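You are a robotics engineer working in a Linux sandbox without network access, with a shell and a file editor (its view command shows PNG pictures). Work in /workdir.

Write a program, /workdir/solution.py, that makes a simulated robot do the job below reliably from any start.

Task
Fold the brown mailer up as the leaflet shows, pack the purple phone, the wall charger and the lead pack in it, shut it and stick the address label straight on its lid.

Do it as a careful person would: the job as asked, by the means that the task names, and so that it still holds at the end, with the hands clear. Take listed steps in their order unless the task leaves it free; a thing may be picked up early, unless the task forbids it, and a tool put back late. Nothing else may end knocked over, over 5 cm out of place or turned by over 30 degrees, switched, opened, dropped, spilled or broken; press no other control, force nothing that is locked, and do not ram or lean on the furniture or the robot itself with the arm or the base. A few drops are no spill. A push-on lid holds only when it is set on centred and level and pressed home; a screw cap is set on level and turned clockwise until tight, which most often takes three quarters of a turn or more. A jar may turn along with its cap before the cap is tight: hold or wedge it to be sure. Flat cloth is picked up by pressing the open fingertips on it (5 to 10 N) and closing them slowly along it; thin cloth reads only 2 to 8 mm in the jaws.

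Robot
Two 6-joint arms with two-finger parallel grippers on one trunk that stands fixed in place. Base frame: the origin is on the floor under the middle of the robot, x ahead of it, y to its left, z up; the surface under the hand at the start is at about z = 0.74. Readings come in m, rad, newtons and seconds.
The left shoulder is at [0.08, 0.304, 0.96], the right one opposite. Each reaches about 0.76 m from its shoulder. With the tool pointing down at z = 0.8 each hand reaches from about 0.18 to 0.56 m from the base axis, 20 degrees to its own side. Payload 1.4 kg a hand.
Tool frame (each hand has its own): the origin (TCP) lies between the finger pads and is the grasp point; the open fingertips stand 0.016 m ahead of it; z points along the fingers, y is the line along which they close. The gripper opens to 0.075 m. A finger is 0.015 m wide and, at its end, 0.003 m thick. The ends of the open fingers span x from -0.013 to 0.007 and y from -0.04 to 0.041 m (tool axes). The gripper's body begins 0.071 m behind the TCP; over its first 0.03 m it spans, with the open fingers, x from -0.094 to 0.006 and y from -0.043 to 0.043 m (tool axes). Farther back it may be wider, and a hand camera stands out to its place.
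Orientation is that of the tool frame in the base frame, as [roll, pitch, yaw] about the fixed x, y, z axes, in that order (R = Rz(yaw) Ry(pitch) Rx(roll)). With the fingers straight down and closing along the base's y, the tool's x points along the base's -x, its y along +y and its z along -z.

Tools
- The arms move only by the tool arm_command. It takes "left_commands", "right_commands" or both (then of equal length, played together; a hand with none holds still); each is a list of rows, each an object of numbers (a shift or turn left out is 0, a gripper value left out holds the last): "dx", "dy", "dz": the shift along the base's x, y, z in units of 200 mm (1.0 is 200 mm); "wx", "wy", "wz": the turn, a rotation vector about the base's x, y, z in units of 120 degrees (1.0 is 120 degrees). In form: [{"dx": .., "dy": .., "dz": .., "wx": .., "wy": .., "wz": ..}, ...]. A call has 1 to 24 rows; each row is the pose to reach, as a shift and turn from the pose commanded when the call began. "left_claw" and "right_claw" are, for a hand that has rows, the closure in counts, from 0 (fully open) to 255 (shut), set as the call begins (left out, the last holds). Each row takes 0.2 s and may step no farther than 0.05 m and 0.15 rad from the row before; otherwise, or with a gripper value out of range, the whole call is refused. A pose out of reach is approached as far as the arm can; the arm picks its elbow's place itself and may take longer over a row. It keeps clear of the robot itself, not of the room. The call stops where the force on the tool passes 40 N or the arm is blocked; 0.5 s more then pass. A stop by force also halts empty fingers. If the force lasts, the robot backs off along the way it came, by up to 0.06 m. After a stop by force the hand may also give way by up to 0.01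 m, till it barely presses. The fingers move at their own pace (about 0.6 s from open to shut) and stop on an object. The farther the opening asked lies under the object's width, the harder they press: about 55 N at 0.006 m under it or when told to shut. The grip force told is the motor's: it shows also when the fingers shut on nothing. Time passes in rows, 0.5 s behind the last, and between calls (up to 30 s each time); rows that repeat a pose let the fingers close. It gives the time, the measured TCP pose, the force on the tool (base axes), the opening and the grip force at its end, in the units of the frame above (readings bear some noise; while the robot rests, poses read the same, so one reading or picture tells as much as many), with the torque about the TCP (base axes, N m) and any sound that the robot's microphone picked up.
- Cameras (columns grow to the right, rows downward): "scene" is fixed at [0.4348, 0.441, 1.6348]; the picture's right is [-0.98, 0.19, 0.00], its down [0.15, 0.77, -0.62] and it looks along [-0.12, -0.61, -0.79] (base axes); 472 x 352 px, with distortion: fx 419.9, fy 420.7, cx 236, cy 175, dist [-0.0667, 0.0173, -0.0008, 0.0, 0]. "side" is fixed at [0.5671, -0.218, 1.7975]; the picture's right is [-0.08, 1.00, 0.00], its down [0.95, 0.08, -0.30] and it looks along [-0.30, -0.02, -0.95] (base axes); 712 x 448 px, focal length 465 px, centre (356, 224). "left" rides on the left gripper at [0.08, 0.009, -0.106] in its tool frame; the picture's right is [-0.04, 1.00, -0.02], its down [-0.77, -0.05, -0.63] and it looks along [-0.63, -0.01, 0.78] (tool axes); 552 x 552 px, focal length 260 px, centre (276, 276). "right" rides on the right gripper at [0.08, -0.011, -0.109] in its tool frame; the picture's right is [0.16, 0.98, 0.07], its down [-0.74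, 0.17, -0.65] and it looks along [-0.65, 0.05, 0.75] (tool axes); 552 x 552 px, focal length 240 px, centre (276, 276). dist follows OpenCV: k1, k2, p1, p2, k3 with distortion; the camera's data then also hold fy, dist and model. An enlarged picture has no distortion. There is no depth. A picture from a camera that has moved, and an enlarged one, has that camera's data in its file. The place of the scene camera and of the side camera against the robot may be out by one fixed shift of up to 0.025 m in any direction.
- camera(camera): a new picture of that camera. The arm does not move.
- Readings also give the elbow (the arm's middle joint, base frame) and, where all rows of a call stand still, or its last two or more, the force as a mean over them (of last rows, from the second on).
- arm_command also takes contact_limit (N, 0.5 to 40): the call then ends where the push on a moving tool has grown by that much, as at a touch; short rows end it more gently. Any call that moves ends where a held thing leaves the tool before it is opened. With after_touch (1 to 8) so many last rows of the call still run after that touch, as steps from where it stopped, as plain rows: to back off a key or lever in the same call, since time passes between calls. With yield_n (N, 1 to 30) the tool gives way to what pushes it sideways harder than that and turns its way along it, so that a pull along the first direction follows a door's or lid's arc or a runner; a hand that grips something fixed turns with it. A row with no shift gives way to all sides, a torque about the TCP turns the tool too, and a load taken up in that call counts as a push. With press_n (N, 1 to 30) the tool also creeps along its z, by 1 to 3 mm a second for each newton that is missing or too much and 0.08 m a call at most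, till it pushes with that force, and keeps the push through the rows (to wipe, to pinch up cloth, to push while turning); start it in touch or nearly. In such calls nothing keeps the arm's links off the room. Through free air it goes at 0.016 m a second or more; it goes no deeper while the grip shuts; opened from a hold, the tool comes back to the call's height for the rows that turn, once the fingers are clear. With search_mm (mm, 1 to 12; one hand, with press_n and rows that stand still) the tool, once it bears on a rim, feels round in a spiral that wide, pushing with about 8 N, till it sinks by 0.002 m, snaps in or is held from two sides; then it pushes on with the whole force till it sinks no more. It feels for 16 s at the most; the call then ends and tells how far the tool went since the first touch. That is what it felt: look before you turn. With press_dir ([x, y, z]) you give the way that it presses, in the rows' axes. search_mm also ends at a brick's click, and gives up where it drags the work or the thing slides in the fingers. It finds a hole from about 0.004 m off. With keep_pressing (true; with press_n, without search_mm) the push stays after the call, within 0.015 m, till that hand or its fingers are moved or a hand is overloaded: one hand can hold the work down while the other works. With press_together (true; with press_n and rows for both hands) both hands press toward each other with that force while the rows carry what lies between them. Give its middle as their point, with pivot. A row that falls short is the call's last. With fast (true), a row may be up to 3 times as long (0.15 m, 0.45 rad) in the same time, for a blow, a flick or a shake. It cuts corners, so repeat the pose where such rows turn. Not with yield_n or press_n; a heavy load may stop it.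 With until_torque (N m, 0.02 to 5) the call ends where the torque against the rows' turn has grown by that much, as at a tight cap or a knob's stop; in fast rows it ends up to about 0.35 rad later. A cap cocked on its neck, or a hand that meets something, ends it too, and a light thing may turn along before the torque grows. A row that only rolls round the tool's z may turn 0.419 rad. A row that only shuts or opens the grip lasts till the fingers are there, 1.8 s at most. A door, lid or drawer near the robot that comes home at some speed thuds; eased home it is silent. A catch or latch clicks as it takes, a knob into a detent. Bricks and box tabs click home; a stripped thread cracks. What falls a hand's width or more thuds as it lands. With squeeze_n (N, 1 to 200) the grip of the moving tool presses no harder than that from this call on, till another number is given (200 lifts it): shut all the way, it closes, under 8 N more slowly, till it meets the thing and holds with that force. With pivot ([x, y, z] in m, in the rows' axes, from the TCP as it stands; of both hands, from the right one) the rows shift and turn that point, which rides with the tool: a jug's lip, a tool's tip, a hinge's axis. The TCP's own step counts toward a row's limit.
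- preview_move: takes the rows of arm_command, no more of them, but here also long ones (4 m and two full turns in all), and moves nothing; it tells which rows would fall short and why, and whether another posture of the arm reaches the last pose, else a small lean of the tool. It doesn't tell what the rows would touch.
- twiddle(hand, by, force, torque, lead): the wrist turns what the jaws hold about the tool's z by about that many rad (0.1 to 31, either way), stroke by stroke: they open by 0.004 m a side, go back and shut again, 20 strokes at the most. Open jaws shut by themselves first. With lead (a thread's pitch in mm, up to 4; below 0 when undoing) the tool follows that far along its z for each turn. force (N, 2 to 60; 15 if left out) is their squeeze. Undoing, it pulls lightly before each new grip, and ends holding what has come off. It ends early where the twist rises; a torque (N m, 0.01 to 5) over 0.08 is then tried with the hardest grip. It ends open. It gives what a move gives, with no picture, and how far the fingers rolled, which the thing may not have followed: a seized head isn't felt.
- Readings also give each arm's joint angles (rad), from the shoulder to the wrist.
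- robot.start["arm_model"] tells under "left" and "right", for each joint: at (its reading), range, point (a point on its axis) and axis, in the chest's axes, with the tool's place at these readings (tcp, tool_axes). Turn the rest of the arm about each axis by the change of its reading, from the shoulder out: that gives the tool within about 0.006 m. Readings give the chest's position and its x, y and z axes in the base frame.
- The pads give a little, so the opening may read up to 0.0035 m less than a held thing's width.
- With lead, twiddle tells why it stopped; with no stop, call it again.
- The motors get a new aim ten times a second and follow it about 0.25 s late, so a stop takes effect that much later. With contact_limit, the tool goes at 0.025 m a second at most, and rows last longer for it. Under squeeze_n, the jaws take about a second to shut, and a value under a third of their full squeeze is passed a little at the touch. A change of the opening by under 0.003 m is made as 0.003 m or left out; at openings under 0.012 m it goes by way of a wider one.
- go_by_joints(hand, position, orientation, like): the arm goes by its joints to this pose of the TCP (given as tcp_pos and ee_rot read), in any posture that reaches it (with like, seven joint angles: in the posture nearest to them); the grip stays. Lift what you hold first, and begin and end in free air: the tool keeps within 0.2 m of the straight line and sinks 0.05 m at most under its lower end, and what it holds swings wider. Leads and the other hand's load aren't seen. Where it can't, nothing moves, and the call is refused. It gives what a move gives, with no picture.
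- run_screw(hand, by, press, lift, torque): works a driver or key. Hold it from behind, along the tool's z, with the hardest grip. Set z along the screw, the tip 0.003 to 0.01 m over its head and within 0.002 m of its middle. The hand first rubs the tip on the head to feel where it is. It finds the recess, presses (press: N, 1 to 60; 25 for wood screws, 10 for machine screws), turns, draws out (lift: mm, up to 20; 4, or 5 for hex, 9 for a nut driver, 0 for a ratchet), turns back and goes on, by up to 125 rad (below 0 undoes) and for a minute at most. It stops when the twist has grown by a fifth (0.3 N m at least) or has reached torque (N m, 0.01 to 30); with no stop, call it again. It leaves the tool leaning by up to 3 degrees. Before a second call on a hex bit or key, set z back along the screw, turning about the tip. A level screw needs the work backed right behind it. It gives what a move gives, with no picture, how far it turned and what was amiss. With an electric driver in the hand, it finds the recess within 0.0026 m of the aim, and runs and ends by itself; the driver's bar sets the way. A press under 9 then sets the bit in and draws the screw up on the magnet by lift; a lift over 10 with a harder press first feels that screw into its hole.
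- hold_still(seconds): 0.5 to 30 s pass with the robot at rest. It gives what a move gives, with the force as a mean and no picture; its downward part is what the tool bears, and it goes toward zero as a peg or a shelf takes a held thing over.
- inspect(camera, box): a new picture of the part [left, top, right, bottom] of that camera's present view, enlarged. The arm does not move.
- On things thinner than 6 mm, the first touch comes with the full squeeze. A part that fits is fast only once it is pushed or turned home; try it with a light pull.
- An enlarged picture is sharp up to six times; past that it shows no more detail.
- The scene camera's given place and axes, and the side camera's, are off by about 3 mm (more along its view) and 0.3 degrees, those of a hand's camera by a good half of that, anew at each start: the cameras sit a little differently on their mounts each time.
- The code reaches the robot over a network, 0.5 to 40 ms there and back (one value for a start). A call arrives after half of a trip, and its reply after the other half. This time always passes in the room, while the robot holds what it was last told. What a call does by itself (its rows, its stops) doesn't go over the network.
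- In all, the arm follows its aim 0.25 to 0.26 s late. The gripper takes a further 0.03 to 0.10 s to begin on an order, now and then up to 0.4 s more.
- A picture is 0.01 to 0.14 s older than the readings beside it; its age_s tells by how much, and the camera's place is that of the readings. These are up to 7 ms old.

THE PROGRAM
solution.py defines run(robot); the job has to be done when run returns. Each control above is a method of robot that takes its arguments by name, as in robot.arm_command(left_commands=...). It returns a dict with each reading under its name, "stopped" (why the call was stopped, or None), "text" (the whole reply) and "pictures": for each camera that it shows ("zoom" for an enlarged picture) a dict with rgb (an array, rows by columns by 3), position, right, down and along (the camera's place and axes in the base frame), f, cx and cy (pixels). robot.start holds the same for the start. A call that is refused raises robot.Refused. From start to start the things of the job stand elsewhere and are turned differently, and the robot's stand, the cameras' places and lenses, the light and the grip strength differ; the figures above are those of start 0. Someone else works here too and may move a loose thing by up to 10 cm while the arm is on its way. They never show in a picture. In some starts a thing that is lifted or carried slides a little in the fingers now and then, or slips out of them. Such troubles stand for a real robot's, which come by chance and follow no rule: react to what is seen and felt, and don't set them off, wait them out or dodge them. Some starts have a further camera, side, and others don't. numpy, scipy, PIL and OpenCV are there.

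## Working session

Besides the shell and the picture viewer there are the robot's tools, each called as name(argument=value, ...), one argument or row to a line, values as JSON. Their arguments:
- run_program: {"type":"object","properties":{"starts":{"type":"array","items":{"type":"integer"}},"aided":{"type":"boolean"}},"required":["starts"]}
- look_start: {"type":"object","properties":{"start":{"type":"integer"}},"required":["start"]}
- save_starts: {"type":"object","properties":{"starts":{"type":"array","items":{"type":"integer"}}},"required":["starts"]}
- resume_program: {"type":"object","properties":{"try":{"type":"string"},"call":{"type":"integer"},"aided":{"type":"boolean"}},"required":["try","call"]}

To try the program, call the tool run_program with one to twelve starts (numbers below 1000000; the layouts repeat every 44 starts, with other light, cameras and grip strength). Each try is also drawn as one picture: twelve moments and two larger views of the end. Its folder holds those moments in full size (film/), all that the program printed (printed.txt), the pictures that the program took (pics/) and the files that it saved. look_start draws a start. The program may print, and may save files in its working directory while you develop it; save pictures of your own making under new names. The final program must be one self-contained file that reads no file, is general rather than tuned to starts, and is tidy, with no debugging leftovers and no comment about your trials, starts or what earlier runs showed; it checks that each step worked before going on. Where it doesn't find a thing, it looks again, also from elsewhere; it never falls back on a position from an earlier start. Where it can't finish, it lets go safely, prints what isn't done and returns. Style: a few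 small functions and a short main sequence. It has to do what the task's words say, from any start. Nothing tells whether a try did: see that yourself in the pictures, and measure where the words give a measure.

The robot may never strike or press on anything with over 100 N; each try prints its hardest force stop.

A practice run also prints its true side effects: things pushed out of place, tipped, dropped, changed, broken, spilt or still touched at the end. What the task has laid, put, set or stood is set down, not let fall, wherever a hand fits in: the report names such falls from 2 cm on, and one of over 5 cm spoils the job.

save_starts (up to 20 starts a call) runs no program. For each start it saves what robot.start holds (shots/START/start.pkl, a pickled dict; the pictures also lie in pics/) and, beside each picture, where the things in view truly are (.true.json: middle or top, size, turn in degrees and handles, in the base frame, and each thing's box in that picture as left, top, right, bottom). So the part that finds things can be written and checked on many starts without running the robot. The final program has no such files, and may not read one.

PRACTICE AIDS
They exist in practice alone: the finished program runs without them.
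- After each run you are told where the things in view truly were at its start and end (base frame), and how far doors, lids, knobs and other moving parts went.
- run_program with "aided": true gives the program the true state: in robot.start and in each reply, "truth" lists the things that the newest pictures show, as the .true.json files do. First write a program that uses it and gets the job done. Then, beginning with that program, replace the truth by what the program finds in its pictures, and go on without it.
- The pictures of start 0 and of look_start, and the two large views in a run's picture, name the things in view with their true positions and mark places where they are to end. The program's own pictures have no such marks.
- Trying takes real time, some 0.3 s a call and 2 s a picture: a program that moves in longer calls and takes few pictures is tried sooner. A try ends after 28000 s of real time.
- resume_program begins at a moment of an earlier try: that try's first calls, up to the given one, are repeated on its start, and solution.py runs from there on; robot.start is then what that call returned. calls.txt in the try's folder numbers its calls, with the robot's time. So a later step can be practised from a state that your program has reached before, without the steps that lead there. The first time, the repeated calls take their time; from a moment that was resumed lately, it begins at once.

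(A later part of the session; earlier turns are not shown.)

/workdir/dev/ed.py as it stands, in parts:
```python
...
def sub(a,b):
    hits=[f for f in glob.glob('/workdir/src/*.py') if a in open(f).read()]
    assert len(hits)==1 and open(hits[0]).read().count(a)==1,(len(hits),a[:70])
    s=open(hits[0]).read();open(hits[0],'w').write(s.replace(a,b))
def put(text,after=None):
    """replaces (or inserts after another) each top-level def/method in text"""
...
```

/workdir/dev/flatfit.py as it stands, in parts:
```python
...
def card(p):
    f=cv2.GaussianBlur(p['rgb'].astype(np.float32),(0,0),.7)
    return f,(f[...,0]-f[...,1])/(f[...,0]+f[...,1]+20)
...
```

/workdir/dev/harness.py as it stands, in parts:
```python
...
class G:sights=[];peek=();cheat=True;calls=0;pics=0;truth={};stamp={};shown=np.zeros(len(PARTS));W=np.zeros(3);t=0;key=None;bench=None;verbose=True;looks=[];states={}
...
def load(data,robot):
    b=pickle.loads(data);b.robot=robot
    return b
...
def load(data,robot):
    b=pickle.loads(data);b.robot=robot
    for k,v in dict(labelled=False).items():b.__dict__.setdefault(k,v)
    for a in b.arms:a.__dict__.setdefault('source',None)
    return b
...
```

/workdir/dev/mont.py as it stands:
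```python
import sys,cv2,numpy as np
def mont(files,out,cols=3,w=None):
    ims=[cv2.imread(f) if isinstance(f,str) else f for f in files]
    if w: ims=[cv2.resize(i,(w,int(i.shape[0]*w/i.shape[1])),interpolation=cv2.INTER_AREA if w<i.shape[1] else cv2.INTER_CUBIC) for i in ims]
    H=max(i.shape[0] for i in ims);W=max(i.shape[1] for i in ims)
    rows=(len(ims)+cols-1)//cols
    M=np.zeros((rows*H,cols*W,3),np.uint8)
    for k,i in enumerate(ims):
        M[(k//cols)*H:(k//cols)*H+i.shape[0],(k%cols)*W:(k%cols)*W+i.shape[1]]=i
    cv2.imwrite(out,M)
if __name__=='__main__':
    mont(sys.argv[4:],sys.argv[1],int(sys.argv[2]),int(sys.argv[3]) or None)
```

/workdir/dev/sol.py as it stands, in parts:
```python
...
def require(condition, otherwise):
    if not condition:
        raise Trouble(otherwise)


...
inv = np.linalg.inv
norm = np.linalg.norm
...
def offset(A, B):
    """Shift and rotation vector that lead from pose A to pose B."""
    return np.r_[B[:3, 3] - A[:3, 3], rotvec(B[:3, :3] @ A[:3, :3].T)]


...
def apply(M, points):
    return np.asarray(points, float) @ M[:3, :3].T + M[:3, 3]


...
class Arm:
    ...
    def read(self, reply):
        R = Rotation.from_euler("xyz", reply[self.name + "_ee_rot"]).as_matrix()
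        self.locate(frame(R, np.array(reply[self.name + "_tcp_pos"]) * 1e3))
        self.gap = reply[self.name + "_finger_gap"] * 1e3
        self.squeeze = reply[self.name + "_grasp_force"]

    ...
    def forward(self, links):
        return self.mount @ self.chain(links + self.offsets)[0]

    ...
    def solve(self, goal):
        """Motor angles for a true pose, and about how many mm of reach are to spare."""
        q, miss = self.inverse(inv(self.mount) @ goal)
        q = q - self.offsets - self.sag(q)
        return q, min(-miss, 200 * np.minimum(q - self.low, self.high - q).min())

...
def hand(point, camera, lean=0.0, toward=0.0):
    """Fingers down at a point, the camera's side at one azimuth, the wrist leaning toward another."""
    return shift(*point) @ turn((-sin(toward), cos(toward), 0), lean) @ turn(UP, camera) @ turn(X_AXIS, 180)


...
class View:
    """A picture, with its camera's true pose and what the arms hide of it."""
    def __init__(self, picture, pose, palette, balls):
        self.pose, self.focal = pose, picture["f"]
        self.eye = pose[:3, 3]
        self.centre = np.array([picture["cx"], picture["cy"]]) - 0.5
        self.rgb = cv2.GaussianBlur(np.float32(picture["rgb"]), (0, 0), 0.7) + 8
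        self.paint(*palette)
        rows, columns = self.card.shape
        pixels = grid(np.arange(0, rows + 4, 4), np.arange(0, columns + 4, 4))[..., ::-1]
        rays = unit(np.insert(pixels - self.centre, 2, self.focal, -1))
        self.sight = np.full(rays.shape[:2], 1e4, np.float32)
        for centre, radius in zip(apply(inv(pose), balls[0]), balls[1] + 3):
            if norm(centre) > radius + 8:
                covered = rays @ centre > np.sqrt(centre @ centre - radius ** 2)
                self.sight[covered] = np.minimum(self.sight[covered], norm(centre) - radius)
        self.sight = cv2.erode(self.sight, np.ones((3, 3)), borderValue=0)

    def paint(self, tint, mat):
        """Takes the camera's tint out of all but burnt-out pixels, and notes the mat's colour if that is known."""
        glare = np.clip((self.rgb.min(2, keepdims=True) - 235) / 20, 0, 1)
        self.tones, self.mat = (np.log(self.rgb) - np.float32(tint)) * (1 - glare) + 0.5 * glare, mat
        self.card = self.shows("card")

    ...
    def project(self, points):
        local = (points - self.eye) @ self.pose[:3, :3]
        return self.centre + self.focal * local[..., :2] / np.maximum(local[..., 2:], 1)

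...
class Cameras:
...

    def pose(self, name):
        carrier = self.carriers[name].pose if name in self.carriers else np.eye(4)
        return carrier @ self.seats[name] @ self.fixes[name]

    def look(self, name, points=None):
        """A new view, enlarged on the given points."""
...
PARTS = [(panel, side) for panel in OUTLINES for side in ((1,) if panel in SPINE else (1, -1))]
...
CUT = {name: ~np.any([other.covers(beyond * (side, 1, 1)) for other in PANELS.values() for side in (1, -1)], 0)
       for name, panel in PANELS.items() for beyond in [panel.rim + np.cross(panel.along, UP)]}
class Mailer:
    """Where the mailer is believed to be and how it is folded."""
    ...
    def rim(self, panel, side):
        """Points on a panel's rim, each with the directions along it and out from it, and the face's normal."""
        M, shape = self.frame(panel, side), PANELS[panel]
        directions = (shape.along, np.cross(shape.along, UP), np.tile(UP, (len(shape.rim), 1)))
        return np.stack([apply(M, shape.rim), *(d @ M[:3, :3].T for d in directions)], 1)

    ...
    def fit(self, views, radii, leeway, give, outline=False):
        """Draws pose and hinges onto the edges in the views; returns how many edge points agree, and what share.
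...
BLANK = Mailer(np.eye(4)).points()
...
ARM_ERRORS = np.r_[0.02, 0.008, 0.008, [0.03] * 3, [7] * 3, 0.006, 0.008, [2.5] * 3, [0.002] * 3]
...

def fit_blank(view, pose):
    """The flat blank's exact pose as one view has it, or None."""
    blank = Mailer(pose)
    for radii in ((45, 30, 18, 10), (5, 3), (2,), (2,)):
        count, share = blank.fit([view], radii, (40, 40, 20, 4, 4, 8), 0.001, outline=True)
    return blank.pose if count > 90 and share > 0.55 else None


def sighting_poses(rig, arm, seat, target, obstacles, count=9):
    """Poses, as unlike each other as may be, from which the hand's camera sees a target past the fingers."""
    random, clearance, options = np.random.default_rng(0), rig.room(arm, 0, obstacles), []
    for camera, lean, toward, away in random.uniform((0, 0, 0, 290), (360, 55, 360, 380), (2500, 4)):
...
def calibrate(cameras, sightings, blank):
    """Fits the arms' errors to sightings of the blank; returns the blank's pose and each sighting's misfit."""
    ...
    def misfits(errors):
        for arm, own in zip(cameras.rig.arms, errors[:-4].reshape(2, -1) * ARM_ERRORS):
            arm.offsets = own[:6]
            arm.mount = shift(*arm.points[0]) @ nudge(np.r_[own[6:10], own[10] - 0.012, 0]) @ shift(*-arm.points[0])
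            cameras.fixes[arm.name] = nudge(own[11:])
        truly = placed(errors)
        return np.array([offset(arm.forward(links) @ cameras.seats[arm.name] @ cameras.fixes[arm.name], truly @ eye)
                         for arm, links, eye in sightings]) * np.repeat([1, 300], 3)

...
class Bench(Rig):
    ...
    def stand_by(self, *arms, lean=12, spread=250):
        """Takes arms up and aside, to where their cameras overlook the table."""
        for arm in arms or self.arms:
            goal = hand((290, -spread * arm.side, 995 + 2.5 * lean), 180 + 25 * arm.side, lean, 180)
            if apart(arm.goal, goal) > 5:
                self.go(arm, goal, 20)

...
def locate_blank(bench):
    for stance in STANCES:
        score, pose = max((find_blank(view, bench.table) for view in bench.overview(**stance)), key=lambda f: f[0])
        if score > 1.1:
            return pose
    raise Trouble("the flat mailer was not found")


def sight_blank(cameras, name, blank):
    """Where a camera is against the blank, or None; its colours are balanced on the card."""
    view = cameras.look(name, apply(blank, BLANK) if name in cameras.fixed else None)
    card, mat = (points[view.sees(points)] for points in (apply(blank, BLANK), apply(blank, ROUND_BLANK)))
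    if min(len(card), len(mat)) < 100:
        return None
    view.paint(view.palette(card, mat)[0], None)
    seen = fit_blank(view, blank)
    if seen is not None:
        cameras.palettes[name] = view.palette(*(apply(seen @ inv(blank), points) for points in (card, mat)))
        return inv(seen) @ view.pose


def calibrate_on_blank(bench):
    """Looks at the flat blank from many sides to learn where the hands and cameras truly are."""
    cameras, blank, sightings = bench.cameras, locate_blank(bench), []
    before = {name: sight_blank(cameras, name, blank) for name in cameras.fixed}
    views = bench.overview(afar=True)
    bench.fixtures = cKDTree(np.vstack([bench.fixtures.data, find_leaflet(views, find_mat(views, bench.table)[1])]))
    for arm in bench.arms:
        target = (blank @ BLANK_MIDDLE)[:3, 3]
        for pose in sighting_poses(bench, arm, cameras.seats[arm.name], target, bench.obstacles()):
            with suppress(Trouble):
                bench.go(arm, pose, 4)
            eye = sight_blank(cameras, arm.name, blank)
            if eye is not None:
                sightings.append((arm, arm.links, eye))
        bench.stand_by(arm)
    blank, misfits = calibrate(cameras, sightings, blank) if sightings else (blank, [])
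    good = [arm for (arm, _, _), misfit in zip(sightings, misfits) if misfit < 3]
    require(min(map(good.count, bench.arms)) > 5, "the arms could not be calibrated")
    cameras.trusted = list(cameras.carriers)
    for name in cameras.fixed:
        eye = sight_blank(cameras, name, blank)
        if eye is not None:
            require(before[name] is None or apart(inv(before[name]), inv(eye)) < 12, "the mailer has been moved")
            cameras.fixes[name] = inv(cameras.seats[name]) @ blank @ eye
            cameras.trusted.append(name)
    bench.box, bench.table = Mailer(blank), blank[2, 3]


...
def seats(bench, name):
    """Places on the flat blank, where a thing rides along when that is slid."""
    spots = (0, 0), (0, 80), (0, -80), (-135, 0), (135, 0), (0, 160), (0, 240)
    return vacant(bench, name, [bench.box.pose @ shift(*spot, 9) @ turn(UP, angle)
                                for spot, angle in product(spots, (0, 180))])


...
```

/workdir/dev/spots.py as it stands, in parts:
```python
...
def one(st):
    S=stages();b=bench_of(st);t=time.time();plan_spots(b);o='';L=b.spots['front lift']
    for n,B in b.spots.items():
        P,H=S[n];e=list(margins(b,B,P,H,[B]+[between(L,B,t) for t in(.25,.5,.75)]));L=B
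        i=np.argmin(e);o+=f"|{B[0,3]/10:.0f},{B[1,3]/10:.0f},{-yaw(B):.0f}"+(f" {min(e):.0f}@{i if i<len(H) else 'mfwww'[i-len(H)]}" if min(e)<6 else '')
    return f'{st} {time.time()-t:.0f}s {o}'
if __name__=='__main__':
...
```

View /tmp/m.png

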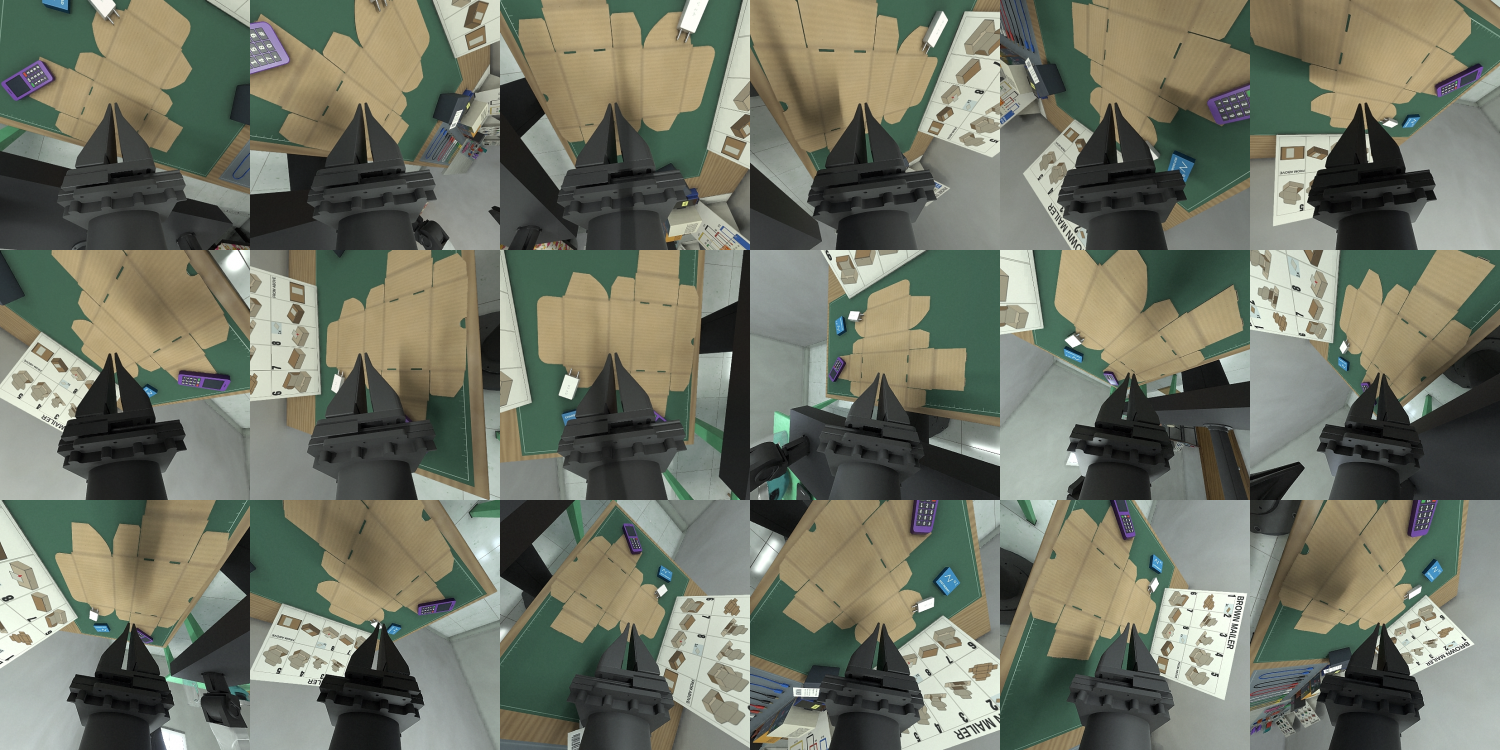

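```bash
cd /workdir && cat runs/137_start740/log.txt runs/137_start637/log.txt; ls runs/137_start740; cat src/2_arms.py | sed -n 1,125p; ./show Mailer | sed -n 1,200p
```

```text
cal 16 1.8 31.6 W [10.3 -8.2  3.4]
TROUBLE 48 the arms could not be calibrated
cal 15 1.3 4.4 W [-10.9  -2.2   6.9]
TROUBLE 48 the arms could not be calibrated
cal48.pkl
calls.txt
film
film.png
log.txt
looks.pkl
new
pics
printed.txt
solution.py
state.pkl
# ---------------------------------------------------------------- arms

JOINTS = [0, 1, 3, 4, 5, 6]
TIP = shift(z=16)
STIFFNESS = np.array([80, 80, 80, 10, 10, 10.0])
FRICTION = np.array([7, 4, 6, 9, 10, 10]) * 1e-3
FRICTION_PER_NM = np.array([0, 1.85, 2, 10, 8, 0]) * 1e-3
DROOP = np.array([0, -3, -3, 0, 0, 0]) * 1e-3
FLEX = np.array([0, 1, 1, 5, 1, 0]) * 1e-3
BACKLASH = np.array([4, 1.2, 0.5, 0.9, 1.1, 1.2]) * 1e-3
LINK_MASS = np.array([1.4, 1.0, 0.45, 0.4, 0.7])
STRETCHED = np.array([0.005, 0.005, 0.55, 0.005, 0.005, 0.005])
PACE = np.array([1.6, 1.6, 1.2, 1, 1, 0.8])
BEAM = np.array([145, 440, 30])
NO_PUSH, NO_LOAD = np.zeros(3), np.zeros((0, 4))
# Ends of a call after which the move can go on: card that slips on a finger, or a pose that is all but reached.
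HARMLESS = r"left the tool|short by 0\.0(0\d)? m and 0\.(0|1[0-2 ])"
# The hand as balls: x, y, z, radius.
FINGER = np.array([(x, r - 2, -h, r) for h, r, xs in ((3, 4, [0]), (20, 6, [0, -20]), (40, 8, [0, -20, -38]),
                                                      (66, 11, [-3, -28, -55, -82])) for x in xs])
PALM = np.array([(x, y, -89, 13) for x in (-84, -56, -28, -2) for y in (-35, 0, 35)]
                + [(-44, 0, z, 31) for z in (-120, -150, -182)]
                + [(10, 0, -122, 9), (45, 0, -122, 9), (86, 0, -134, 22)])


class Arm:
    """One arm. Poses are those of the point between the fingertips."""

    def __init__(self, start, name):
        model = start["arm_model"][name]
        chest = np.array(start["chest position"])
        self.name = name
        self.side = 1 if name == "right" else -1
        self.zero = np.array(model["at"])[JOINTS]
        self.low, self.high = np.array(model["range"])[JOINTS].T
        self.points = (np.array(model["point"])[JOINTS] + chest) * 1e3
        self.axes = unit(np.array(model["axis"])[JOINTS])
        axes = Rotation.from_matrix(np.array(model["tool_axes"]).T).as_matrix()
        self.tool = frame(axes, (np.array(model["tcp"]) + chest) * 1e3) @ TIP
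        self.offsets, self.mount = np.zeros(6), np.eye(4)
        self.read(start)
        self.sent, self.adrift = self.tcp, False
        self.aim = self.wanted = self.q
        self.way, self.push = np.zeros(6), NO_PUSH
        self.load, self.source = NO_LOAD, None

    def read(self, reply):
        R = Rotation.from_euler("xyz", reply[self.name + "_ee_rot"]).as_matrix()
        self.locate(frame(R, np.array(reply[self.name + "_tcp_pos"]) * 1e3))
        self.gap = reply[self.name + "_finger_gap"] * 1e3
        self.squeeze = reply[self.name + "_grasp_force"]

    def locate(self, tcp):
        self.tcp, self.q = tcp, self.inverse(tcp @ TIP)[0]

    def chain(self, q):
        """The tip's pose by the joint angles, with each joint's axis and a point on it."""
        R, p, axes, points = np.eye(3), np.zeros(3), [], []
        for axis, point, angle in zip(self.axes, self.points, q - self.zero):
            axes.append(R @ axis)
            points.append(R @ point + p)
            R = R @ rot(axis * angle)
            p = points[-1] - R @ point
        return frame(R, p) @ self.tool, np.array(axes), np.array(points)

    def inverse(self, pose):
        """Joint angles for a tip pose, with the elbow up, and by how much it is out of reach."""
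        wrist = apply(pose, (-44, 0, -182.3)) - (60, -300.1 * self.side, 960)
        heading = np.arctan2(wrist[1], wrist[0])
        axes = rot(-heading * UP) @ pose[:3, :3]
        pitch, swivel = np.arctan2(axes[0, 2], axes[2, 2]) % (2 * np.pi), -np.arcsin(np.clip(axes[1, 2], -1, 1))
        roll = (rot(pitch * Y_AXIS) @ rot(swivel * X_AXIS)).T @ axes[:, 0]
        out, up = norm(wrist[:2]) - 20 - 74 * np.sin(pitch), wrist[2] - 74 * np.cos(pitch)
        span = np.clip(np.hypot(out, up), 20, 510)
        elbow = np.arccos((span ** 2 - 264 ** 2 - 252.3 ** 2) / (2 * 264 * 252.3))
        shoulder = np.arctan2(out, up) - np.arctan2(252.3 * np.sin(elbow), 264 + 252.3 * np.cos(elbow))
        elbow += 0.2404
        q = (self.side * heading, shoulder, elbow, pitch - shoulder - elbow,
             np.pi / 2 + self.side * swivel, self.side * np.arctan2(roll[1], roll[0]))
        return np.array(q), np.hypot(out, up) - 510

    def levers(self, q):
        """Torque on each joint for a force at the tip."""
        M, axes, points = self.chain(q)
        return np.cross(axes, M[:3, 3] - points) * 1e-3

    def weight(self, q):
        """Torque of the arm's own weight on each joint."""
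        M, axes, p = self.chain(q)
        centres = np.array([*(p[1:4] + p[2:5]) / 2, p[5], apply(M, (-44, 0, -116))])
        borne = np.triu(np.tile(LINK_MASS, (6, 1)), -1)
        moments = borne @ centres - borne.sum(1)[:, None] * p
        return 9.81e-3 * (moments[:, 0] * axes[:, 1] - moments[:, 1] * axes[:, 0])

    def sag(self, q, way=0):
        """What load and play add to the motors' angles."""
        return FLEX * self.weight(q) - BACKLASH * way

    @property
    def links(self):
        return self.q + self.sag(self.q, np.clip((self.aim - self.q) / 0.008, -1, 1))

    def forward(self, links):
        return self.mount @ self.chain(links + self.offsets)[0]

    @property
    def pose(self):
        return self.forward(self.links)

    @property
    def goal(self):
        return self.forward(self.wanted + self.sag(self.wanted))

    @property
    def force(self):
        """What the fingertips press with, by how far the joints fall short."""
        scale = 1 / (STIFFNESS * (FRICTION + FRICTION_PER_NM * np.abs(self.weight(self.q))))
        torque = STIFFNESS * (self.wanted - self.q)
        return self.push + np.linalg.lstsq(self.levers(self.q) * scale[:, None], torque * scale, rcond=None)[0]

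    def solve(self, goal):
        """Motor angles for a true pose, and about how many mm of reach are to spare."""
        q, miss = self.inverse(inv(self.mount) @ goal)
        q = q - self.offsets - self.sag(q)
        return q, min(-miss, 200 * np.minimum(q - self.low, self.high - q).min())
```

```bash
cd /workdir && sed -n 1,221p src/4_mailer.py; grep -n "ARM_ERRORS\|^BLANK\|^ROUND_BLANK\|^STANCES" -A1 dev/sol.py | head -30
```

```text
# ---------------------------------------------------------------- the mailer
# Its own axes: x to the right, y toward the lid, z up from the table. The flat blank's right
# half is described (side 1); the left half (side -1) is its mirror image.

MID = 0.8
HINGES = {"front": ("base", -X_AXIS, (0, -56)), "back": ("base", X_AXIS, (0, 56)),
          "lid": ("back", X_AXIS, (0, 118)), "tuck": ("lid", X_AXIS, (0, 227.7)),
          "front_ear": ("front", -Y_AXIS, (88.4, 0)), "back_ear": ("back", -Y_AXIS, (88.4, 0)),
          "wing": ("lid", -Y_AXIS, (82.4, 0)), "outer": ("base", -Y_AXIS, (90.7, 0)),
          "top": ("outer", -Y_AXIS, (152.8, 0)), "inner": ("top", -Y_AXIS, (157.5, 0))}
EAR = [(88.4, 58), (136, 58), (140, 62), (140, 100.3), (115, 114.5), (88.4, 116)]
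OUTLINES = {"base": [(90.7, -56), (90.7, 56)],
            "front": [(2, -106.7), (5.3, -108), (9.3, -112), (11, -117.6), (88.4, -117.6), (88.4, -56)],
            "back": [(88.4, 56), (88.4, 118)],
            "lid": [(82.4, 118), (82.4, 227.7)],
            "tuck": [(78.3, 227.7), (78.3, 262), (76.7, 270.4), (71.9, 277.6), (64.7, 282.3), (56.3, 284)],
            "front_ear": [(x, -y) for x, y in EAR[::-1]],
            "back_ear": EAR,
            "wing": [(82.4, 120.4), (91, 121.3), (98.5, 124.2), (108.7, 131.2), (119.6, 142.3), (128, 153),
                     (136, 165.8), (136, 203.4), (82.4, 222.6)],
            "outer": [(90.7, -56.8), (152.8, -56.8), (152.8, 56.8), (90.7, 56.8)],
            "top": [(152.8, -53.7), (157.5, -53.5), (157.5, 53.5), (152.8, 53.7)],
            "inner": [(157.5, -53.5), (217.4, -50.5), (217.4, -41), (219.4, -38.5), (219.4, -21), (217.4, -18.5),
                      (217.4, 18.5), (219.4, 21), (219.4, 38.5), (217.4, 41), (217.4, 50.5), (157.5, 53.5)]}
SPINE = ("base", "front", "back", "lid", "tuck")
SIDE_WALL = ("front_ear", "back_ear", "outer", "top", "inner")
PARTS = [(panel, side) for panel in OUTLINES for side in ((1,) if panel in SPINE else (1, -1))]
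CORNER = np.array([-225, -125])


def part(panel, side=1):
    return PARTS.index((panel, 1 if panel in SPINE else side))


def lineage(panel):
    """The hinges from the base out to a panel."""
    return [] if panel == "base" else lineage(HINGES[panel][0]) + [panel]


def fold(panel, *degrees):
    """Where a panel's flat coordinates go, given the angles of its lineage."""
    if panel == "base":
        return np.eye(4)
    parent, axis, point = HINGES[panel]
    return fold(parent, *degrees[:-1]) @ turn(axis, degrees[-1], (*point, MID))


class Panel:
    """One panel's shape: as a picture, as points spread over it, and as points along its rim."""

    def __init__(self, name):
        corners = np.array(OUTLINES[name])
        if name in SPINE:
            corners = np.vstack([corners, corners[::-1] * (-1, 1)])
        self.mask = cv2.fillPoly(np.zeros((840, 900), np.uint8), [np.int32(2 * (corners - CORNER) + 0.5)], 1)
        corners = np.insert(corners, 2, MID, 1)
        rim = [(a + (b - a) * (i + 0.5) / count, unit(b - a)) for a, b in zip(corners, np.roll(corners, -1, 0))
               for count in [int(norm(b - a) / 5)] for i in range(count)]
        self.rim, self.along = np.moveaxis(np.array(rim), 1, 0)
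        inside = grid(np.arange(-220, 220, 8), np.arange(-120, 290, 8), [MID]).reshape(-1, 3)
        self.points = np.vstack([corners, self.rim, inside[self.covers(inside)]])

    def covers(self, points):
        return sample(self.mask, 2 * (points[:, :2] - CORNER)) > 0


PANELS = {name: Panel(name) for name in OUTLINES}
CUT = {name: ~np.any([other.covers(beyond * (side, 1, 1)) for other in PANELS.values() for side in (1, -1)], 0)
       for name, panel in PANELS.items() for beyond in [panel.rim + np.cross(panel.along, UP)]}


class Mailer:
    """Where the mailer is believed to be and how it is folded."""

    def __init__(self, pose, angles=None):
        self.pose = pose
        self.angles = np.zeros(len(PARTS)) if angles is None else angles.copy()
        self.latched = []

    def angle(self, panel, side=1):
        return self.angles[part(panel, side)]

    def lid(self):
        """The lid's angle as it would be on an upright back wall."""
        return self.angle("back") + self.angle("lid") - 89

    def roll(self, side):
        """How far the inner wall is folded over against the outer one."""
        return self.angle("top", side) + self.angle("inner", side)

    def is_rolled(self, side):
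        return self.angle("outer", side) > 75 and self.roll(side) > 140

    def wings(self):
        return min(self.angle("wing", side) for side in (1, -1))

    def is_tucked(self):
        return self.lid() > 57 and self.lid() + self.angle("tuck") > 155

    def frame(self, panel, side=1):
        return self.pose @ np.diag([side, 1, 1, 1]) @ fold(panel, *(self.angle(p, side) for p in lineage(panel)))

    def points(self):
        return np.vstack([apply(self.frame(*p), PANELS[p[0]].points) for p in PARTS])

    def hinge(self, panel, side):
        """A hinge's axis and a point on it."""
        parent, axis, point = HINGES[panel]
        M = self.frame(parent, side)
        return side * M[:3, :3] @ axis, apply(M, (*point, MID))

    def rim(self, panel, side):
        """Points on a panel's rim, each with the directions along it and out from it, and the face's normal."""
        M, shape = self.frame(panel, side), PANELS[panel]
        directions = (shape.along, np.cross(shape.along, UP), np.tile(UP, (len(shape.rim), 1)))
        return np.stack([apply(M, shape.rim), *(d @ M[:3, :3].T for d in directions)], 1)

    def trace(self, eye, points, parts):
        """For rays through points: how far before the point they first meet card, and its normal."""
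        lead, normals = np.full(len(points), -np.inf), np.zeros((len(points), 3))
        for panel, side in parts:
            M = self.frame(panel, side)
            origin, rays = apply(inv(M), eye), (points - eye) @ M[:3, :3]
            share = (MID - origin[2]) / (rays[:, 2] + 1e-9)
            here = (1 - share) * norm(rays, axis=1)
            first = (share > 0) & (here > lead) & PANELS[panel].covers(origin + share[:, None] * rays)
            lead[first], normals[first] = here[first], M[:3, 2]
        return lead, normals

    def edges(self, view, rim, radius, outline=False, parts=PARTS):
        """Which rim points should show as edges, their way across the view, their miss, and how clear they are."""
        points, along, out, normal = np.moveaxis(rim, 1, 0)
        rays = unit(points - view.eye)
        across = unit(np.cross(along, rays))
        across *= np.sign(dot(across, out))[:, None]
        behind, facing = self.trace(view.eye, points + 3 * across, parts)
        bare = np.isinf(behind)
        shown = view.sees(points) & (self.trace(view.eye, points, parts)[0] < 3) & (np.abs(dot(rays, normal)) > 0.1)
        shown &= (np.abs(dot(rays, along)) < 0.95) & ((behind < -8) | (np.abs(dot(facing, normal)) < 0.8))
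        shown &= bare | (not outline)
        if not shown.any():
            return shown, across[shown], np.zeros(0), np.zeros(0)
        points = points + MID * np.abs(dot(across, normal))[:, None] * across
        return shown, across[shown], *view.card_edges(points[shown], along[shown], across[shown], bare[shown], radius)

    def scan(self, views, panel, side):
        """Sets one hinge to the angle at which the cut edges of all that it carries show best."""
        axis, point = self.hinge(panel, side)
        carried = [p for p in PARTS if panel in lineage(p[0]) and part(panel, p[1]) == part(panel, side)]
        others = [p for p in PARTS if p not in carried]
        rim = np.vstack([self.rim(*p)[CUT[p[0]]] for p in carried])
        changes = np.arange(-40, 92 if panel == "lid" else 116, 2.5) - self.angle(panel, side)
        changes -= changes[np.abs(changes).argmin()]
        rim[:, 0] -= point
        rims = np.vstack([rim @ rot(axis * rad(change)).T for change in changes])
        rims[:, 0] += point
        inside = rims[:, 0] - 8 * rims[:, 2]
        votes = np.zeros(len(rims))
        for view in views:
            shown, _, _, clear = self.edges(view, rims, 3, parts=others)
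            votes[shown] += clear - 0.3
            votes -= view.sees(inside) * (1 - sample(cv2.dilate(view.card, np.ones((7, 7))), view.project(inside)))
        votes = votes.reshape(len(changes), -1).sum(1) - 1.5 * np.sqrt(np.abs(changes))
        self.angles[part(panel, side)] += changes[votes.argmax()]

    def fit(self, views, radii, leeway, give, outline=False):
        """Draws pose and hinges onto the edges in the views; returns how many edge points agree, and what share.

        leeway and give tell how far the pose and the hinges may be from what was believed.
        """
        spread = np.r_[leeway[:3], rad(leeway[3:]), rad(give * np.ones(len(PARTS)))[1:], [1.0] * 3 * len(views)]
        moved = np.zeros(len(spread))
        for radius in radii:
            rims = [self.rim(*p) for p in PARTS]
            carried = np.repeat([[h in [part(name, side) for name in lineage(panel)] for h in range(1, len(PARTS))]
                                 for panel, side in PARTS], [len(rim) for rim in rims], 0)
            axes, pivots = np.moveaxis(np.array([self.hinge(*p) for p in PARTS[1:]]), 1, 0)
            rim, found = np.vstack(rims), []
            for view, own in zip(views, np.eye(len(views))):
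                shown, across, miss, clear = self.edges(view, rim, radius, outline)
                points = rim[shown, 0]
                hinges = dot(np.cross(axes, points[:, None] - pivots), across[:, None]) * carried[shown]
                found.append(np.c_[across, np.cross(points - self.pose[:3, 3], across), hinges,
                                   np.kron(own, across), miss, clear])
            found = np.vstack(found)
            slopes, miss, clear = found[:, :-2] * spread, found[:, -2], found[:, -1]
            step = np.zeros(len(spread))
            for scale in radius * np.array([1, 0.5, 0.3, 0.2, 0.2]):
                weighted = slopes.T * clear / (scale ** 2 + (slopes @ step - miss) ** 2) / 6
                step = np.linalg.solve(weighted @ slopes + np.eye(len(step)), weighted @ miss - moved)
            agree = (clear > 0.3) & (np.abs(slopes @ step - miss) < 1.2)
            count = 5 + len(PARTS)
            moved[:count] += step[:count]
            step *= spread
            self.pose = frame(rot(step[3:6]) @ self.pose[:3, :3], self.pose[:3, 3] + step[:3])
            self.angles[1:] += np.degrees(step[6:count])
        return agree.sum(), agree.sum() / max(len(agree), 1)

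    def track(self, views, table, guesses):
        """Follows the mailer from guesses at its hinges, or seeks it nearby; returns the share of edges that fit."""
        random, believed, best = np.random.default_rng(0), self.pose, (0, 0, self.pose, self.angles)
        locked = [side in self.latched and panel in SIDE_WALL or len(self.latched) == 2 and panel in ("front", "back")
                  for panel, side in PARTS]
        for spread in np.linspace(0, 1, 25):
            x, y, angle = random.normal(0, (50, 50, 12)) * np.sqrt(spread)
            for guess in guesses:
                self.pose, self.angles = shift(x, y) @ believed @ turn(UP, angle), np.where(locked, 90, guess)
                self.fit(views, (30, 20, 12, 7), (20, 20, 0.7, 0.5, 0.5, 8), np.where(locked, 0.3, 10), outline=True)
                for hinge, fast in zip(PARTS, locked):
                    if hinge[0] not in ("base", "top") and not fast:
                        self.scan(views, *hinge)
                count, share = self.fit(views, (6, 4, 2.5, 2), (5, 5, 0.7, 0.5, 0.5, 3), np.where(locked, 0.3, 5))
                if count * share > best[0] and share > 0.3:
                    best = count * share, share, self.pose, self.angles
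            if best[1] > 0.5:
                break
        _, share, pose, self.angles = best
        self.pose = shift(*pose[:2, 3], table) @ turn(UP, yaw(pose))
        return share


803:BLANK_MIDDLE = shift(y=70)
804:BLANK = Mailer(np.eye(4)).points()
805-# Colour, length, width and height of the things to pack.
--
809:ARM_ERRORS = np.r_[0.02, 0.008, 0.008, [0.03] * 3, [7] * 3, 0.006, 0.008, [2.5] * 3, [0.002] * 3]
810-
--
827:ROUND_BLANK = surroundings(BLANK, 7, 25)
828-
--
945:        for arm, own in zip(cameras.rig.arms, errors[:-4].reshape(2, -1) * ARM_ERRORS):
946-            arm.offsets = own[:6]
--
953:    errors = np.zeros(2 * len(ARM_ERRORS) + 4)
954-    for loss in ("linear", "soft_l1"):
--
962:STANCES = ({}, {"lean": 28, "spread": 160}, ASIDE)
963-
```

```bash
cd /workdir && cat > dev/calan.py <<'E'
from harness import *
import sys
for f in sys.argv[1:]:
    C,S,B,sights=pickle.load(open(f,'rb'))
    G.truth={}
    os.chdir('/tmp')
    B2,e=sol.calibrate(C,S,B)
    os.chdir('/workdir')
    print(f)
    for n in('left','right'):print('  ',n,np.array([x for (a,_,_),x in zip(S,e) if a.name==n]), 'fix',offset(np.eye(4),C.fixes[n])*np.repeat([1,57.3],3))
    print('   none',[i for i,s in enumerate(sights) if s[2] is None],len(sights))
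E
./py dev/calan.py runs/137_start*/cal*.pkl runs/134_start2104/cal*.pkl; ls runs/*/cal*.pkl | wc -l
```

```text
cal 15 1.3 4.4 W [0. 0. 0.]
runs/137_start637/cal48.pkl
   left [0.7 0.8 1.3 1.5 0.9 1.  1.5 0.9 1. ] fix [-0.5 -2.4  2.2  0.   0.1  0.1]
   right [1.6 4.4 1.3 1.3 1.2 1.3] fix [ 2.1 -0.7  0.9  0.1 -0.  -0. ]
   none [11, 14, 18] 20
cal 16 1.8 31.6 W [0. 0. 0.]
runs/137_start740/cal48.pkl
   left [ 4.2  1.9 31.6  4.9  3.2  2.2 24.9] fix [-2.5 -0.4  3.7 -0.   0.1  0.1]
   right [0.8 5.5 0.9 1.7 1.1 0.6 0.7 0.9 1.3] fix [ 1.6  1.9  0.4  0.3 -0.  -0. ]
   none [5, 9] 20
cal 16 1.6 11.9 W [0. 0. 0.]
runs/134_start2104/cal45.pkl
   left [1.  1.2 0.9 2.1 1.8 1.1 1.4 1.2 1. ] fix [-2.   0.4 -2.  -0.2 -0.  -0. ]
   right [11.9  4.   7.3  6.8  1.8  1.5  3.2] fix [ 6.6  1.1 -1.1  0.  -0.4 -0.3]
   none [11, 13] 19
cal 17 1.1 19.7 W [0. 0. 0.]
runs/134_start2104/cal96.pkl
   left [0.6 0.9 0.8 1.1 1.  0.8 1.5 1.1] fix [-2.   0.8 -1.9 -0.2 -0.1 -0.1]
   right [ 9.9  1.7 19.7  2.   1.   1.4  0.5  1.6  1.6] fix [1.8 1.3 2.2 0.1 0.  0. ]
   none [8] 19
107
```

```bash
cd /workdir && cat > dev/calview.py <<'E'
from harness import *
from mont import mont
def load_cal(f):
    C,S,B,sights=pickle.load(open(f,'rb'))
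    run=f.split('/')[-2]
    fs=sorted((x for x in glob.glob(f'/workdir/runs/{run}/pics/*.png') if '/000_' not in x),key=lambda f:int(os.path.basename(f).split('_')[0]))
    out=[]
    for (p,P,pal,balls),pose,seen,arms in sights:
        v=View(dict(p,rgb=cv2.imread(fs[p['n']])[:,:,::-1]),P,pal,balls)
        out.append((v,pose,seen,arms))
    return C,S,B,out
def draw(v,poses):
    im=np.uint8(np.clip(v.rgb-8,0,255))[:,:,::-1].copy()
    for P,c in poses:
        if P is None:continue
        m=Mailer(P)
        for x in v.project(np.vstack([m.rim(*p)[CUT[p[0]],0] for p in PARTS])):
            if abs(x).max()<1e4:cv2.circle(im,tuple(np.int32(x+.5).tolist()),1,c,-1)
    return im
if __name__=='__main__':
    ims=[]
    for f,idx in(('runs/137_start740/cal48.pkl',(4,5,9,10)),('runs/137_start637/cal48.pkl',(11,13,14,18)),('runs/134_start2104/cal45.pkl',(10,11,13,14))):
        C,S,B,o=load_cal(f)
        for i in idx:
            v,pose,seen,_=o[i];ims.append(draw(v,[(pose,(0,0,255)),(seen,(255,255,0))]))
    mont(ims,'/tmp/m.png',4,400)
E
./py dev/calview.py
```

```text
(no output)
```

View /tmp/m.png

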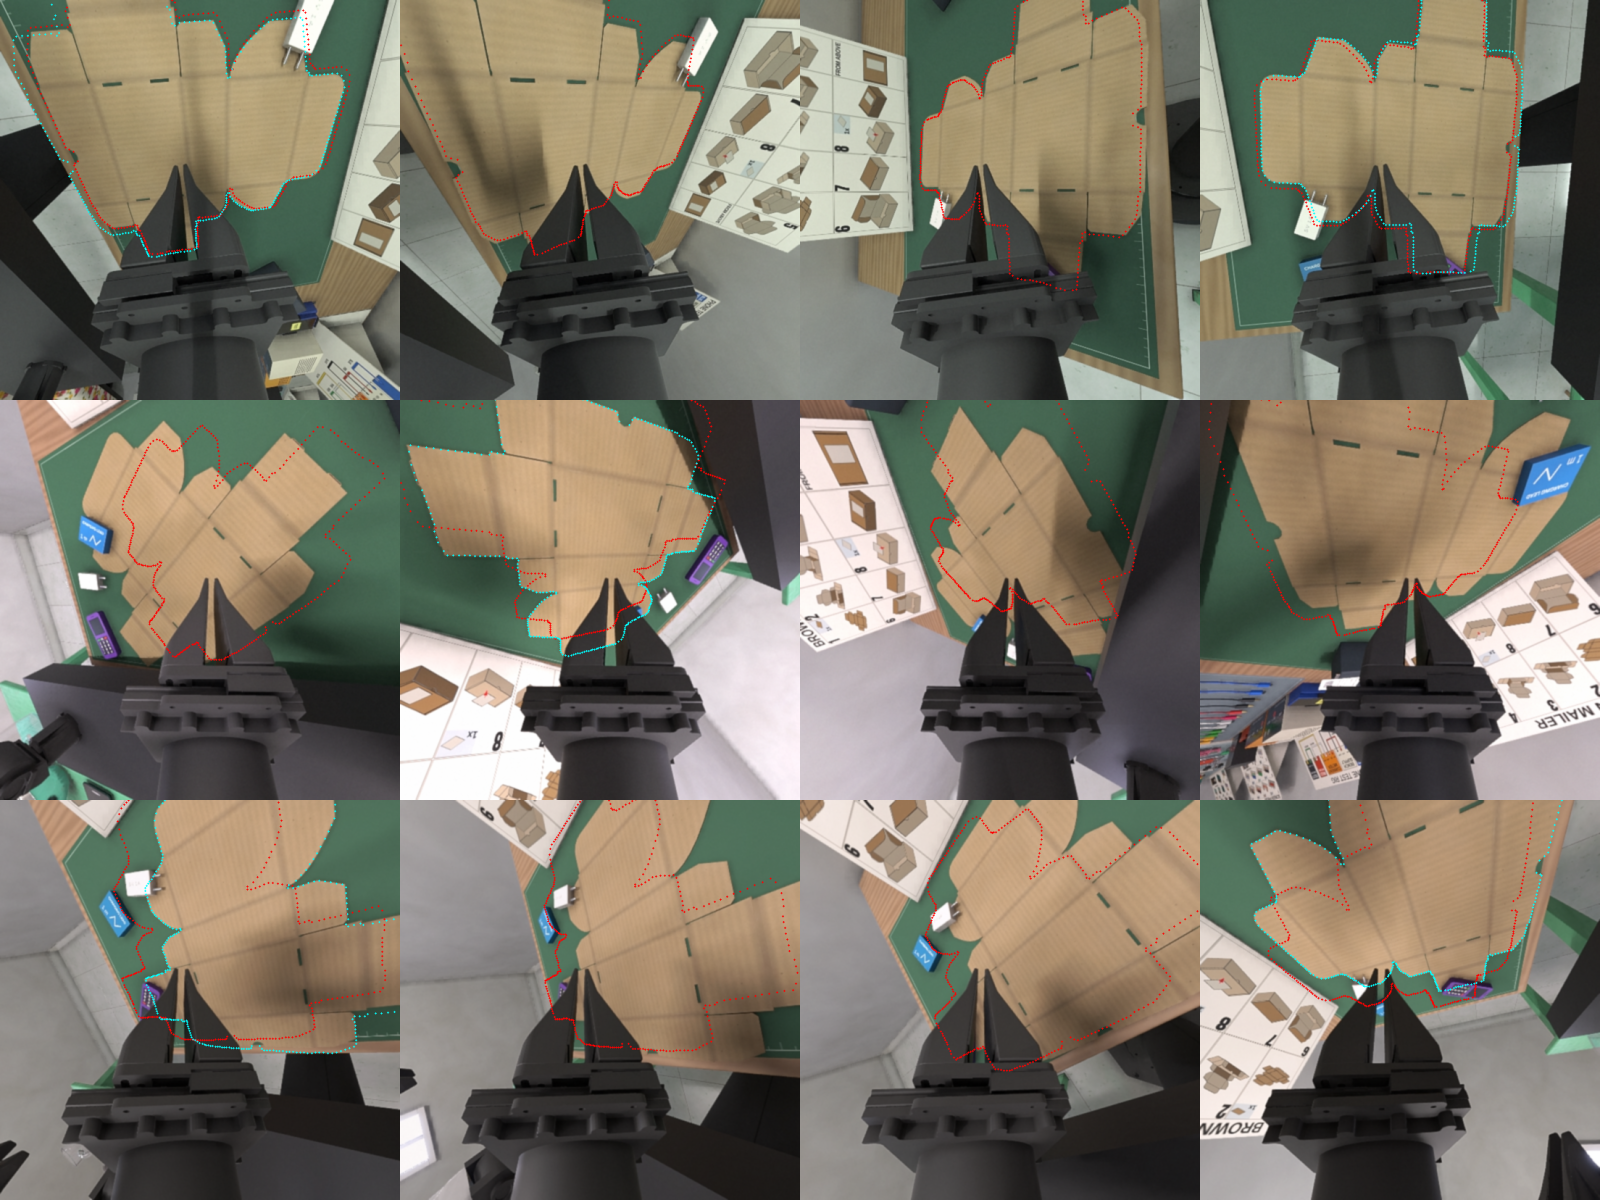

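```bash
cd /workdir && grep -n "default_rng" src/*.py; ./py - <<'E'
from ed import *
put('''def fit_blank(view, pose):
    """The flat blank's exact pose as one view has it, or None; of wide and narrow searches the best one counts."""
    best, most = None, 90
    for search in ((45, 30, 18, 10), (18, 10), (6,)):
        blank = Mailer(pose)
        for radii in (search, (5, 3), (2,), (2,)):
            count, share = blank.fit([view], radii, (40, 40, 20, 4, 4, 8), 0.001, outline=True)
        if count > most and share > 0.55:
            best, most = blank.pose, count
    return best
''')
sub('''    errors = np.zeros(2 * len(ARM_ERRORS) + 4)
    for loss in ("linear", "soft_l1"):
        errors = least_squares(lambda e: np.r_[misfits(e).ravel(), 0.35 * e], errors, loss=loss, max_nfev=25).x
''','''    errors, weights = np.zeros(2 * len(ARM_ERRORS) + 4), 1
    for loss in ("linear", "soft_l1", "soft_l1"):
        errors = least_squares(lambda e: np.r_[(weights * misfits(e)).ravel(), 0.35 * e], errors,
                               loss=loss, max_nfev=20).x
        weights = np.minimum(1, 3 / norm(misfits(errors), axis=1, keepdims=True))
''')
sub('''def sight_blank(cameras, name, blank):
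    """Where a camera is against the blank, or None; its colours are balanced on the card."""
    view = cameras.look(name, apply(blank, BLANK) if name in cameras.fixed else None)
''','''def sight_blank(cameras, name, blank, view=None):
    """Where a camera is against the blank, or None; its colours are balanced on the card."""
    view = view or cameras.look(name, apply(blank, BLANK))
''')
put('''def calibrate_arms(cameras, shots, blank):
    """Finds the blank in the hands' views and fits the arms to it, by turns; returns the blank's true pose."""
    for _ in range(3):
        sightings = []
        for arm, links, view in shots:
            view.pose = cameras.carried(arm, links)
            eye = sight_blank(cameras, arm.name, blank, view)
            if eye is not None:
                sightings.append((arm, links, eye))
        require(sightings, "the hands' cameras did not see the mailer")
        blank, misfits = calibrate(cameras, sightings, blank)
    good = [arm for (arm, _, _), misfit in zip(sightings, misfits) if misfit < 3]
    require(min(map(good.count, cameras.rig.arms)) > 5, "the arms could not be calibrated")
    return blank
''','sight_blank')
sub('''cameras, blank, sightings = bench.cameras, locate_blank(bench), []''','''cameras, blank, shots = bench.cameras, locate_blank(bench), []''')
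sub('''            eye = sight_blank(cameras, arm.name, blank)
            if eye is not None:
                sightings.append((arm, arm.links, eye))
        bench.stand_by(arm)
    blank, misfits = calibrate(cameras, sightings, blank) if sightings else (blank, [])
    good = [arm for (arm, _, _), misfit in zip(sightings, misfits) if misfit < 3]
    require(min(map(good.count, bench.arms)) > 5, "the arms could not be calibrated")
''','''            view = cameras.look(arm.name)
            shots.append((arm, arm.links, view))
        bench.stand_by(arm)
    blank = calibrate_arms(cameras, shots, blank)
''')
sub('''        return np.array([offset(arm.forward(links) @ cameras.seats[arm.name] @ cameras.fixes[arm.name], truly @ eye)
''','''        return np.array([offset(cameras.carried(arm, links), truly @ eye)
''')
sub('''    def pose(self, name):
        carrier = self.carriers[name].pose if name in self.carriers else np.eye(4)
        return carrier @ self.seats[name] @ self.fixes[name]
''','''    def carried(self, arm, links):
        return arm.forward(links) @ self.seats[arm.name] @ self.fixes[arm.name]

    def pose(self, name):
        arm = self.carriers.get(name)
        return self.carried(arm, arm.links) if arm else self.seats[name] @ self.fixes[name]
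''')
sub('''        self.eye = pose[:3, 3]
''','')
sub('''    def paint(self, tint, mat):''','''    @property
    def eye(self):
        return self.pose[:3, 3]

    def paint(self, tint, mat):''')
E
./build; ./show require; cat > dev/calall.py <<'E'
from calview import *
import io,contextlib
sol.calibrate=sol.__dict__['calibrate']
import importlib
src=open('/workdir/dev/sol.py').read()
for n in('calibrate','fit_blank'):exec(re.search(r'^def %s\(.*?(?=^\S)'%n,src,re.S|re.M).group(0),vars(sol))
real=sol.calibrate
fs=sorted(glob.glob('/workdir/runs/*/cal*.pkl'))
sel=sys.argv[1]
fs=[f for f in fs if re.search(sel,f)]
if len(sys.argv)>2:fs=fs[int(sys.argv[2])::2]
for f in fs:
    try:C,S,B,o=load_cal(f)
    except Exception as e:print(f[14:],'skip',repr(e)[:50]);continue
    B0,e0=real(C,S,B)
    def desc(S,e):return ' '.join(f"{sum(x<3 for (a,_,_),x in zip(S,e) if a.name==n)}/{sum(a.name==n for a,_,_ in S)}" for n in('left','right'))+f' m{np.median(e):.1f}'
    line=f[14:]+' old '+desc(S,e0)
    arms=C.rig.arms
    test={a.name:[a.solve(hand(np.array([x,y,760.]),90*-a.side*0+c,20,0))[0] for x in(250,380) for y in(-80,80) for c in(0,)] for a in arms}
    tips0={a.name:[apply(inv(B0),a.forward(q)[:3,3]) for q in test[a.name]] for a in arms}
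    # uncalibrated state
    for a in arms:a.offsets=np.zeros(6);a.mount=np.eye(4);C.fixes[a.name]=np.eye(4)
    shots=[]
    for v,pose,seen,st in o:
        if v.eye[2]>1300:continue
        for a,s in zip(arms,st):a.q,a.aim,a.wanted=s
        a=min(arms,key=lambda a:norm(C.pose(a.name)[:3,3]-v.eye));shots.append((a,a.links,v))
    rounds=[]
    def logged(C,S,B):
        r=real(C,S,B);rounds.append(desc(S,r[1]));return r
    sol.calibrate=logged;t=time.time()
    try:B1=calibrate_arms(C,shots,B);d=' d '+' '.join(f"{max(norm(apply(inv(B1),a.forward(q)[:3,3])-p) for q,p in zip(test[a.name],tips0[a.name])):.1f}" for a in arms)
    except Trouble as e:d=' FAIL'
    print(line,'| new',' | '.join(rounds),d,f'{time.time()-t:.0f}s',flush=True)
E
./py dev/calall.py '137_|start2104'
```

```text
src/2_arms.py:311:        random, least = np.random.default_rng(0), np.inf
src/4_mailer.py:201:        random, believed, best = np.random.default_rng(0), self.pose, (0, 0, self.pose, self.angles)
src/5_survey.py:128:    random, clearance, options = np.random.default_rng(0), rig.room(arm, 0, obstacles), []
def require(condition, otherwise):
    if not condition:
        raise Trouble(otherwise)

134_start2104/cal45.pkl old 9/9 4/7 m1.5 | new 9/9 4/7 m1.5 | 9/9 8/9 m1.0 | 9/9 9/9 m1.0  d 0.0 3.4 19s
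134_start2104/cal96.pkl old 8/8 7/9 m1.1 | new 9/9 8/8 m1.0 | 9/9 9/9 m1.1 | 9/9 9/9 m1.1  d 0.7 1.3 17s
137_start637/cal48.pkl old 9/9 5/6 m1.2 | new 9/9 5/6 m1.2 | 9/9 8/9 m1.4 | 9/9 8/9 m1.4  d 0.0 1.7 19s
137_start740/cal48.pkl old 5/7 8/9 m0.8 | new 9/9 9/9 m1.0 | 9/9 9/9 m1.0 | 9/9 9/9 m1.0  d 1.4 1.1 21s
```

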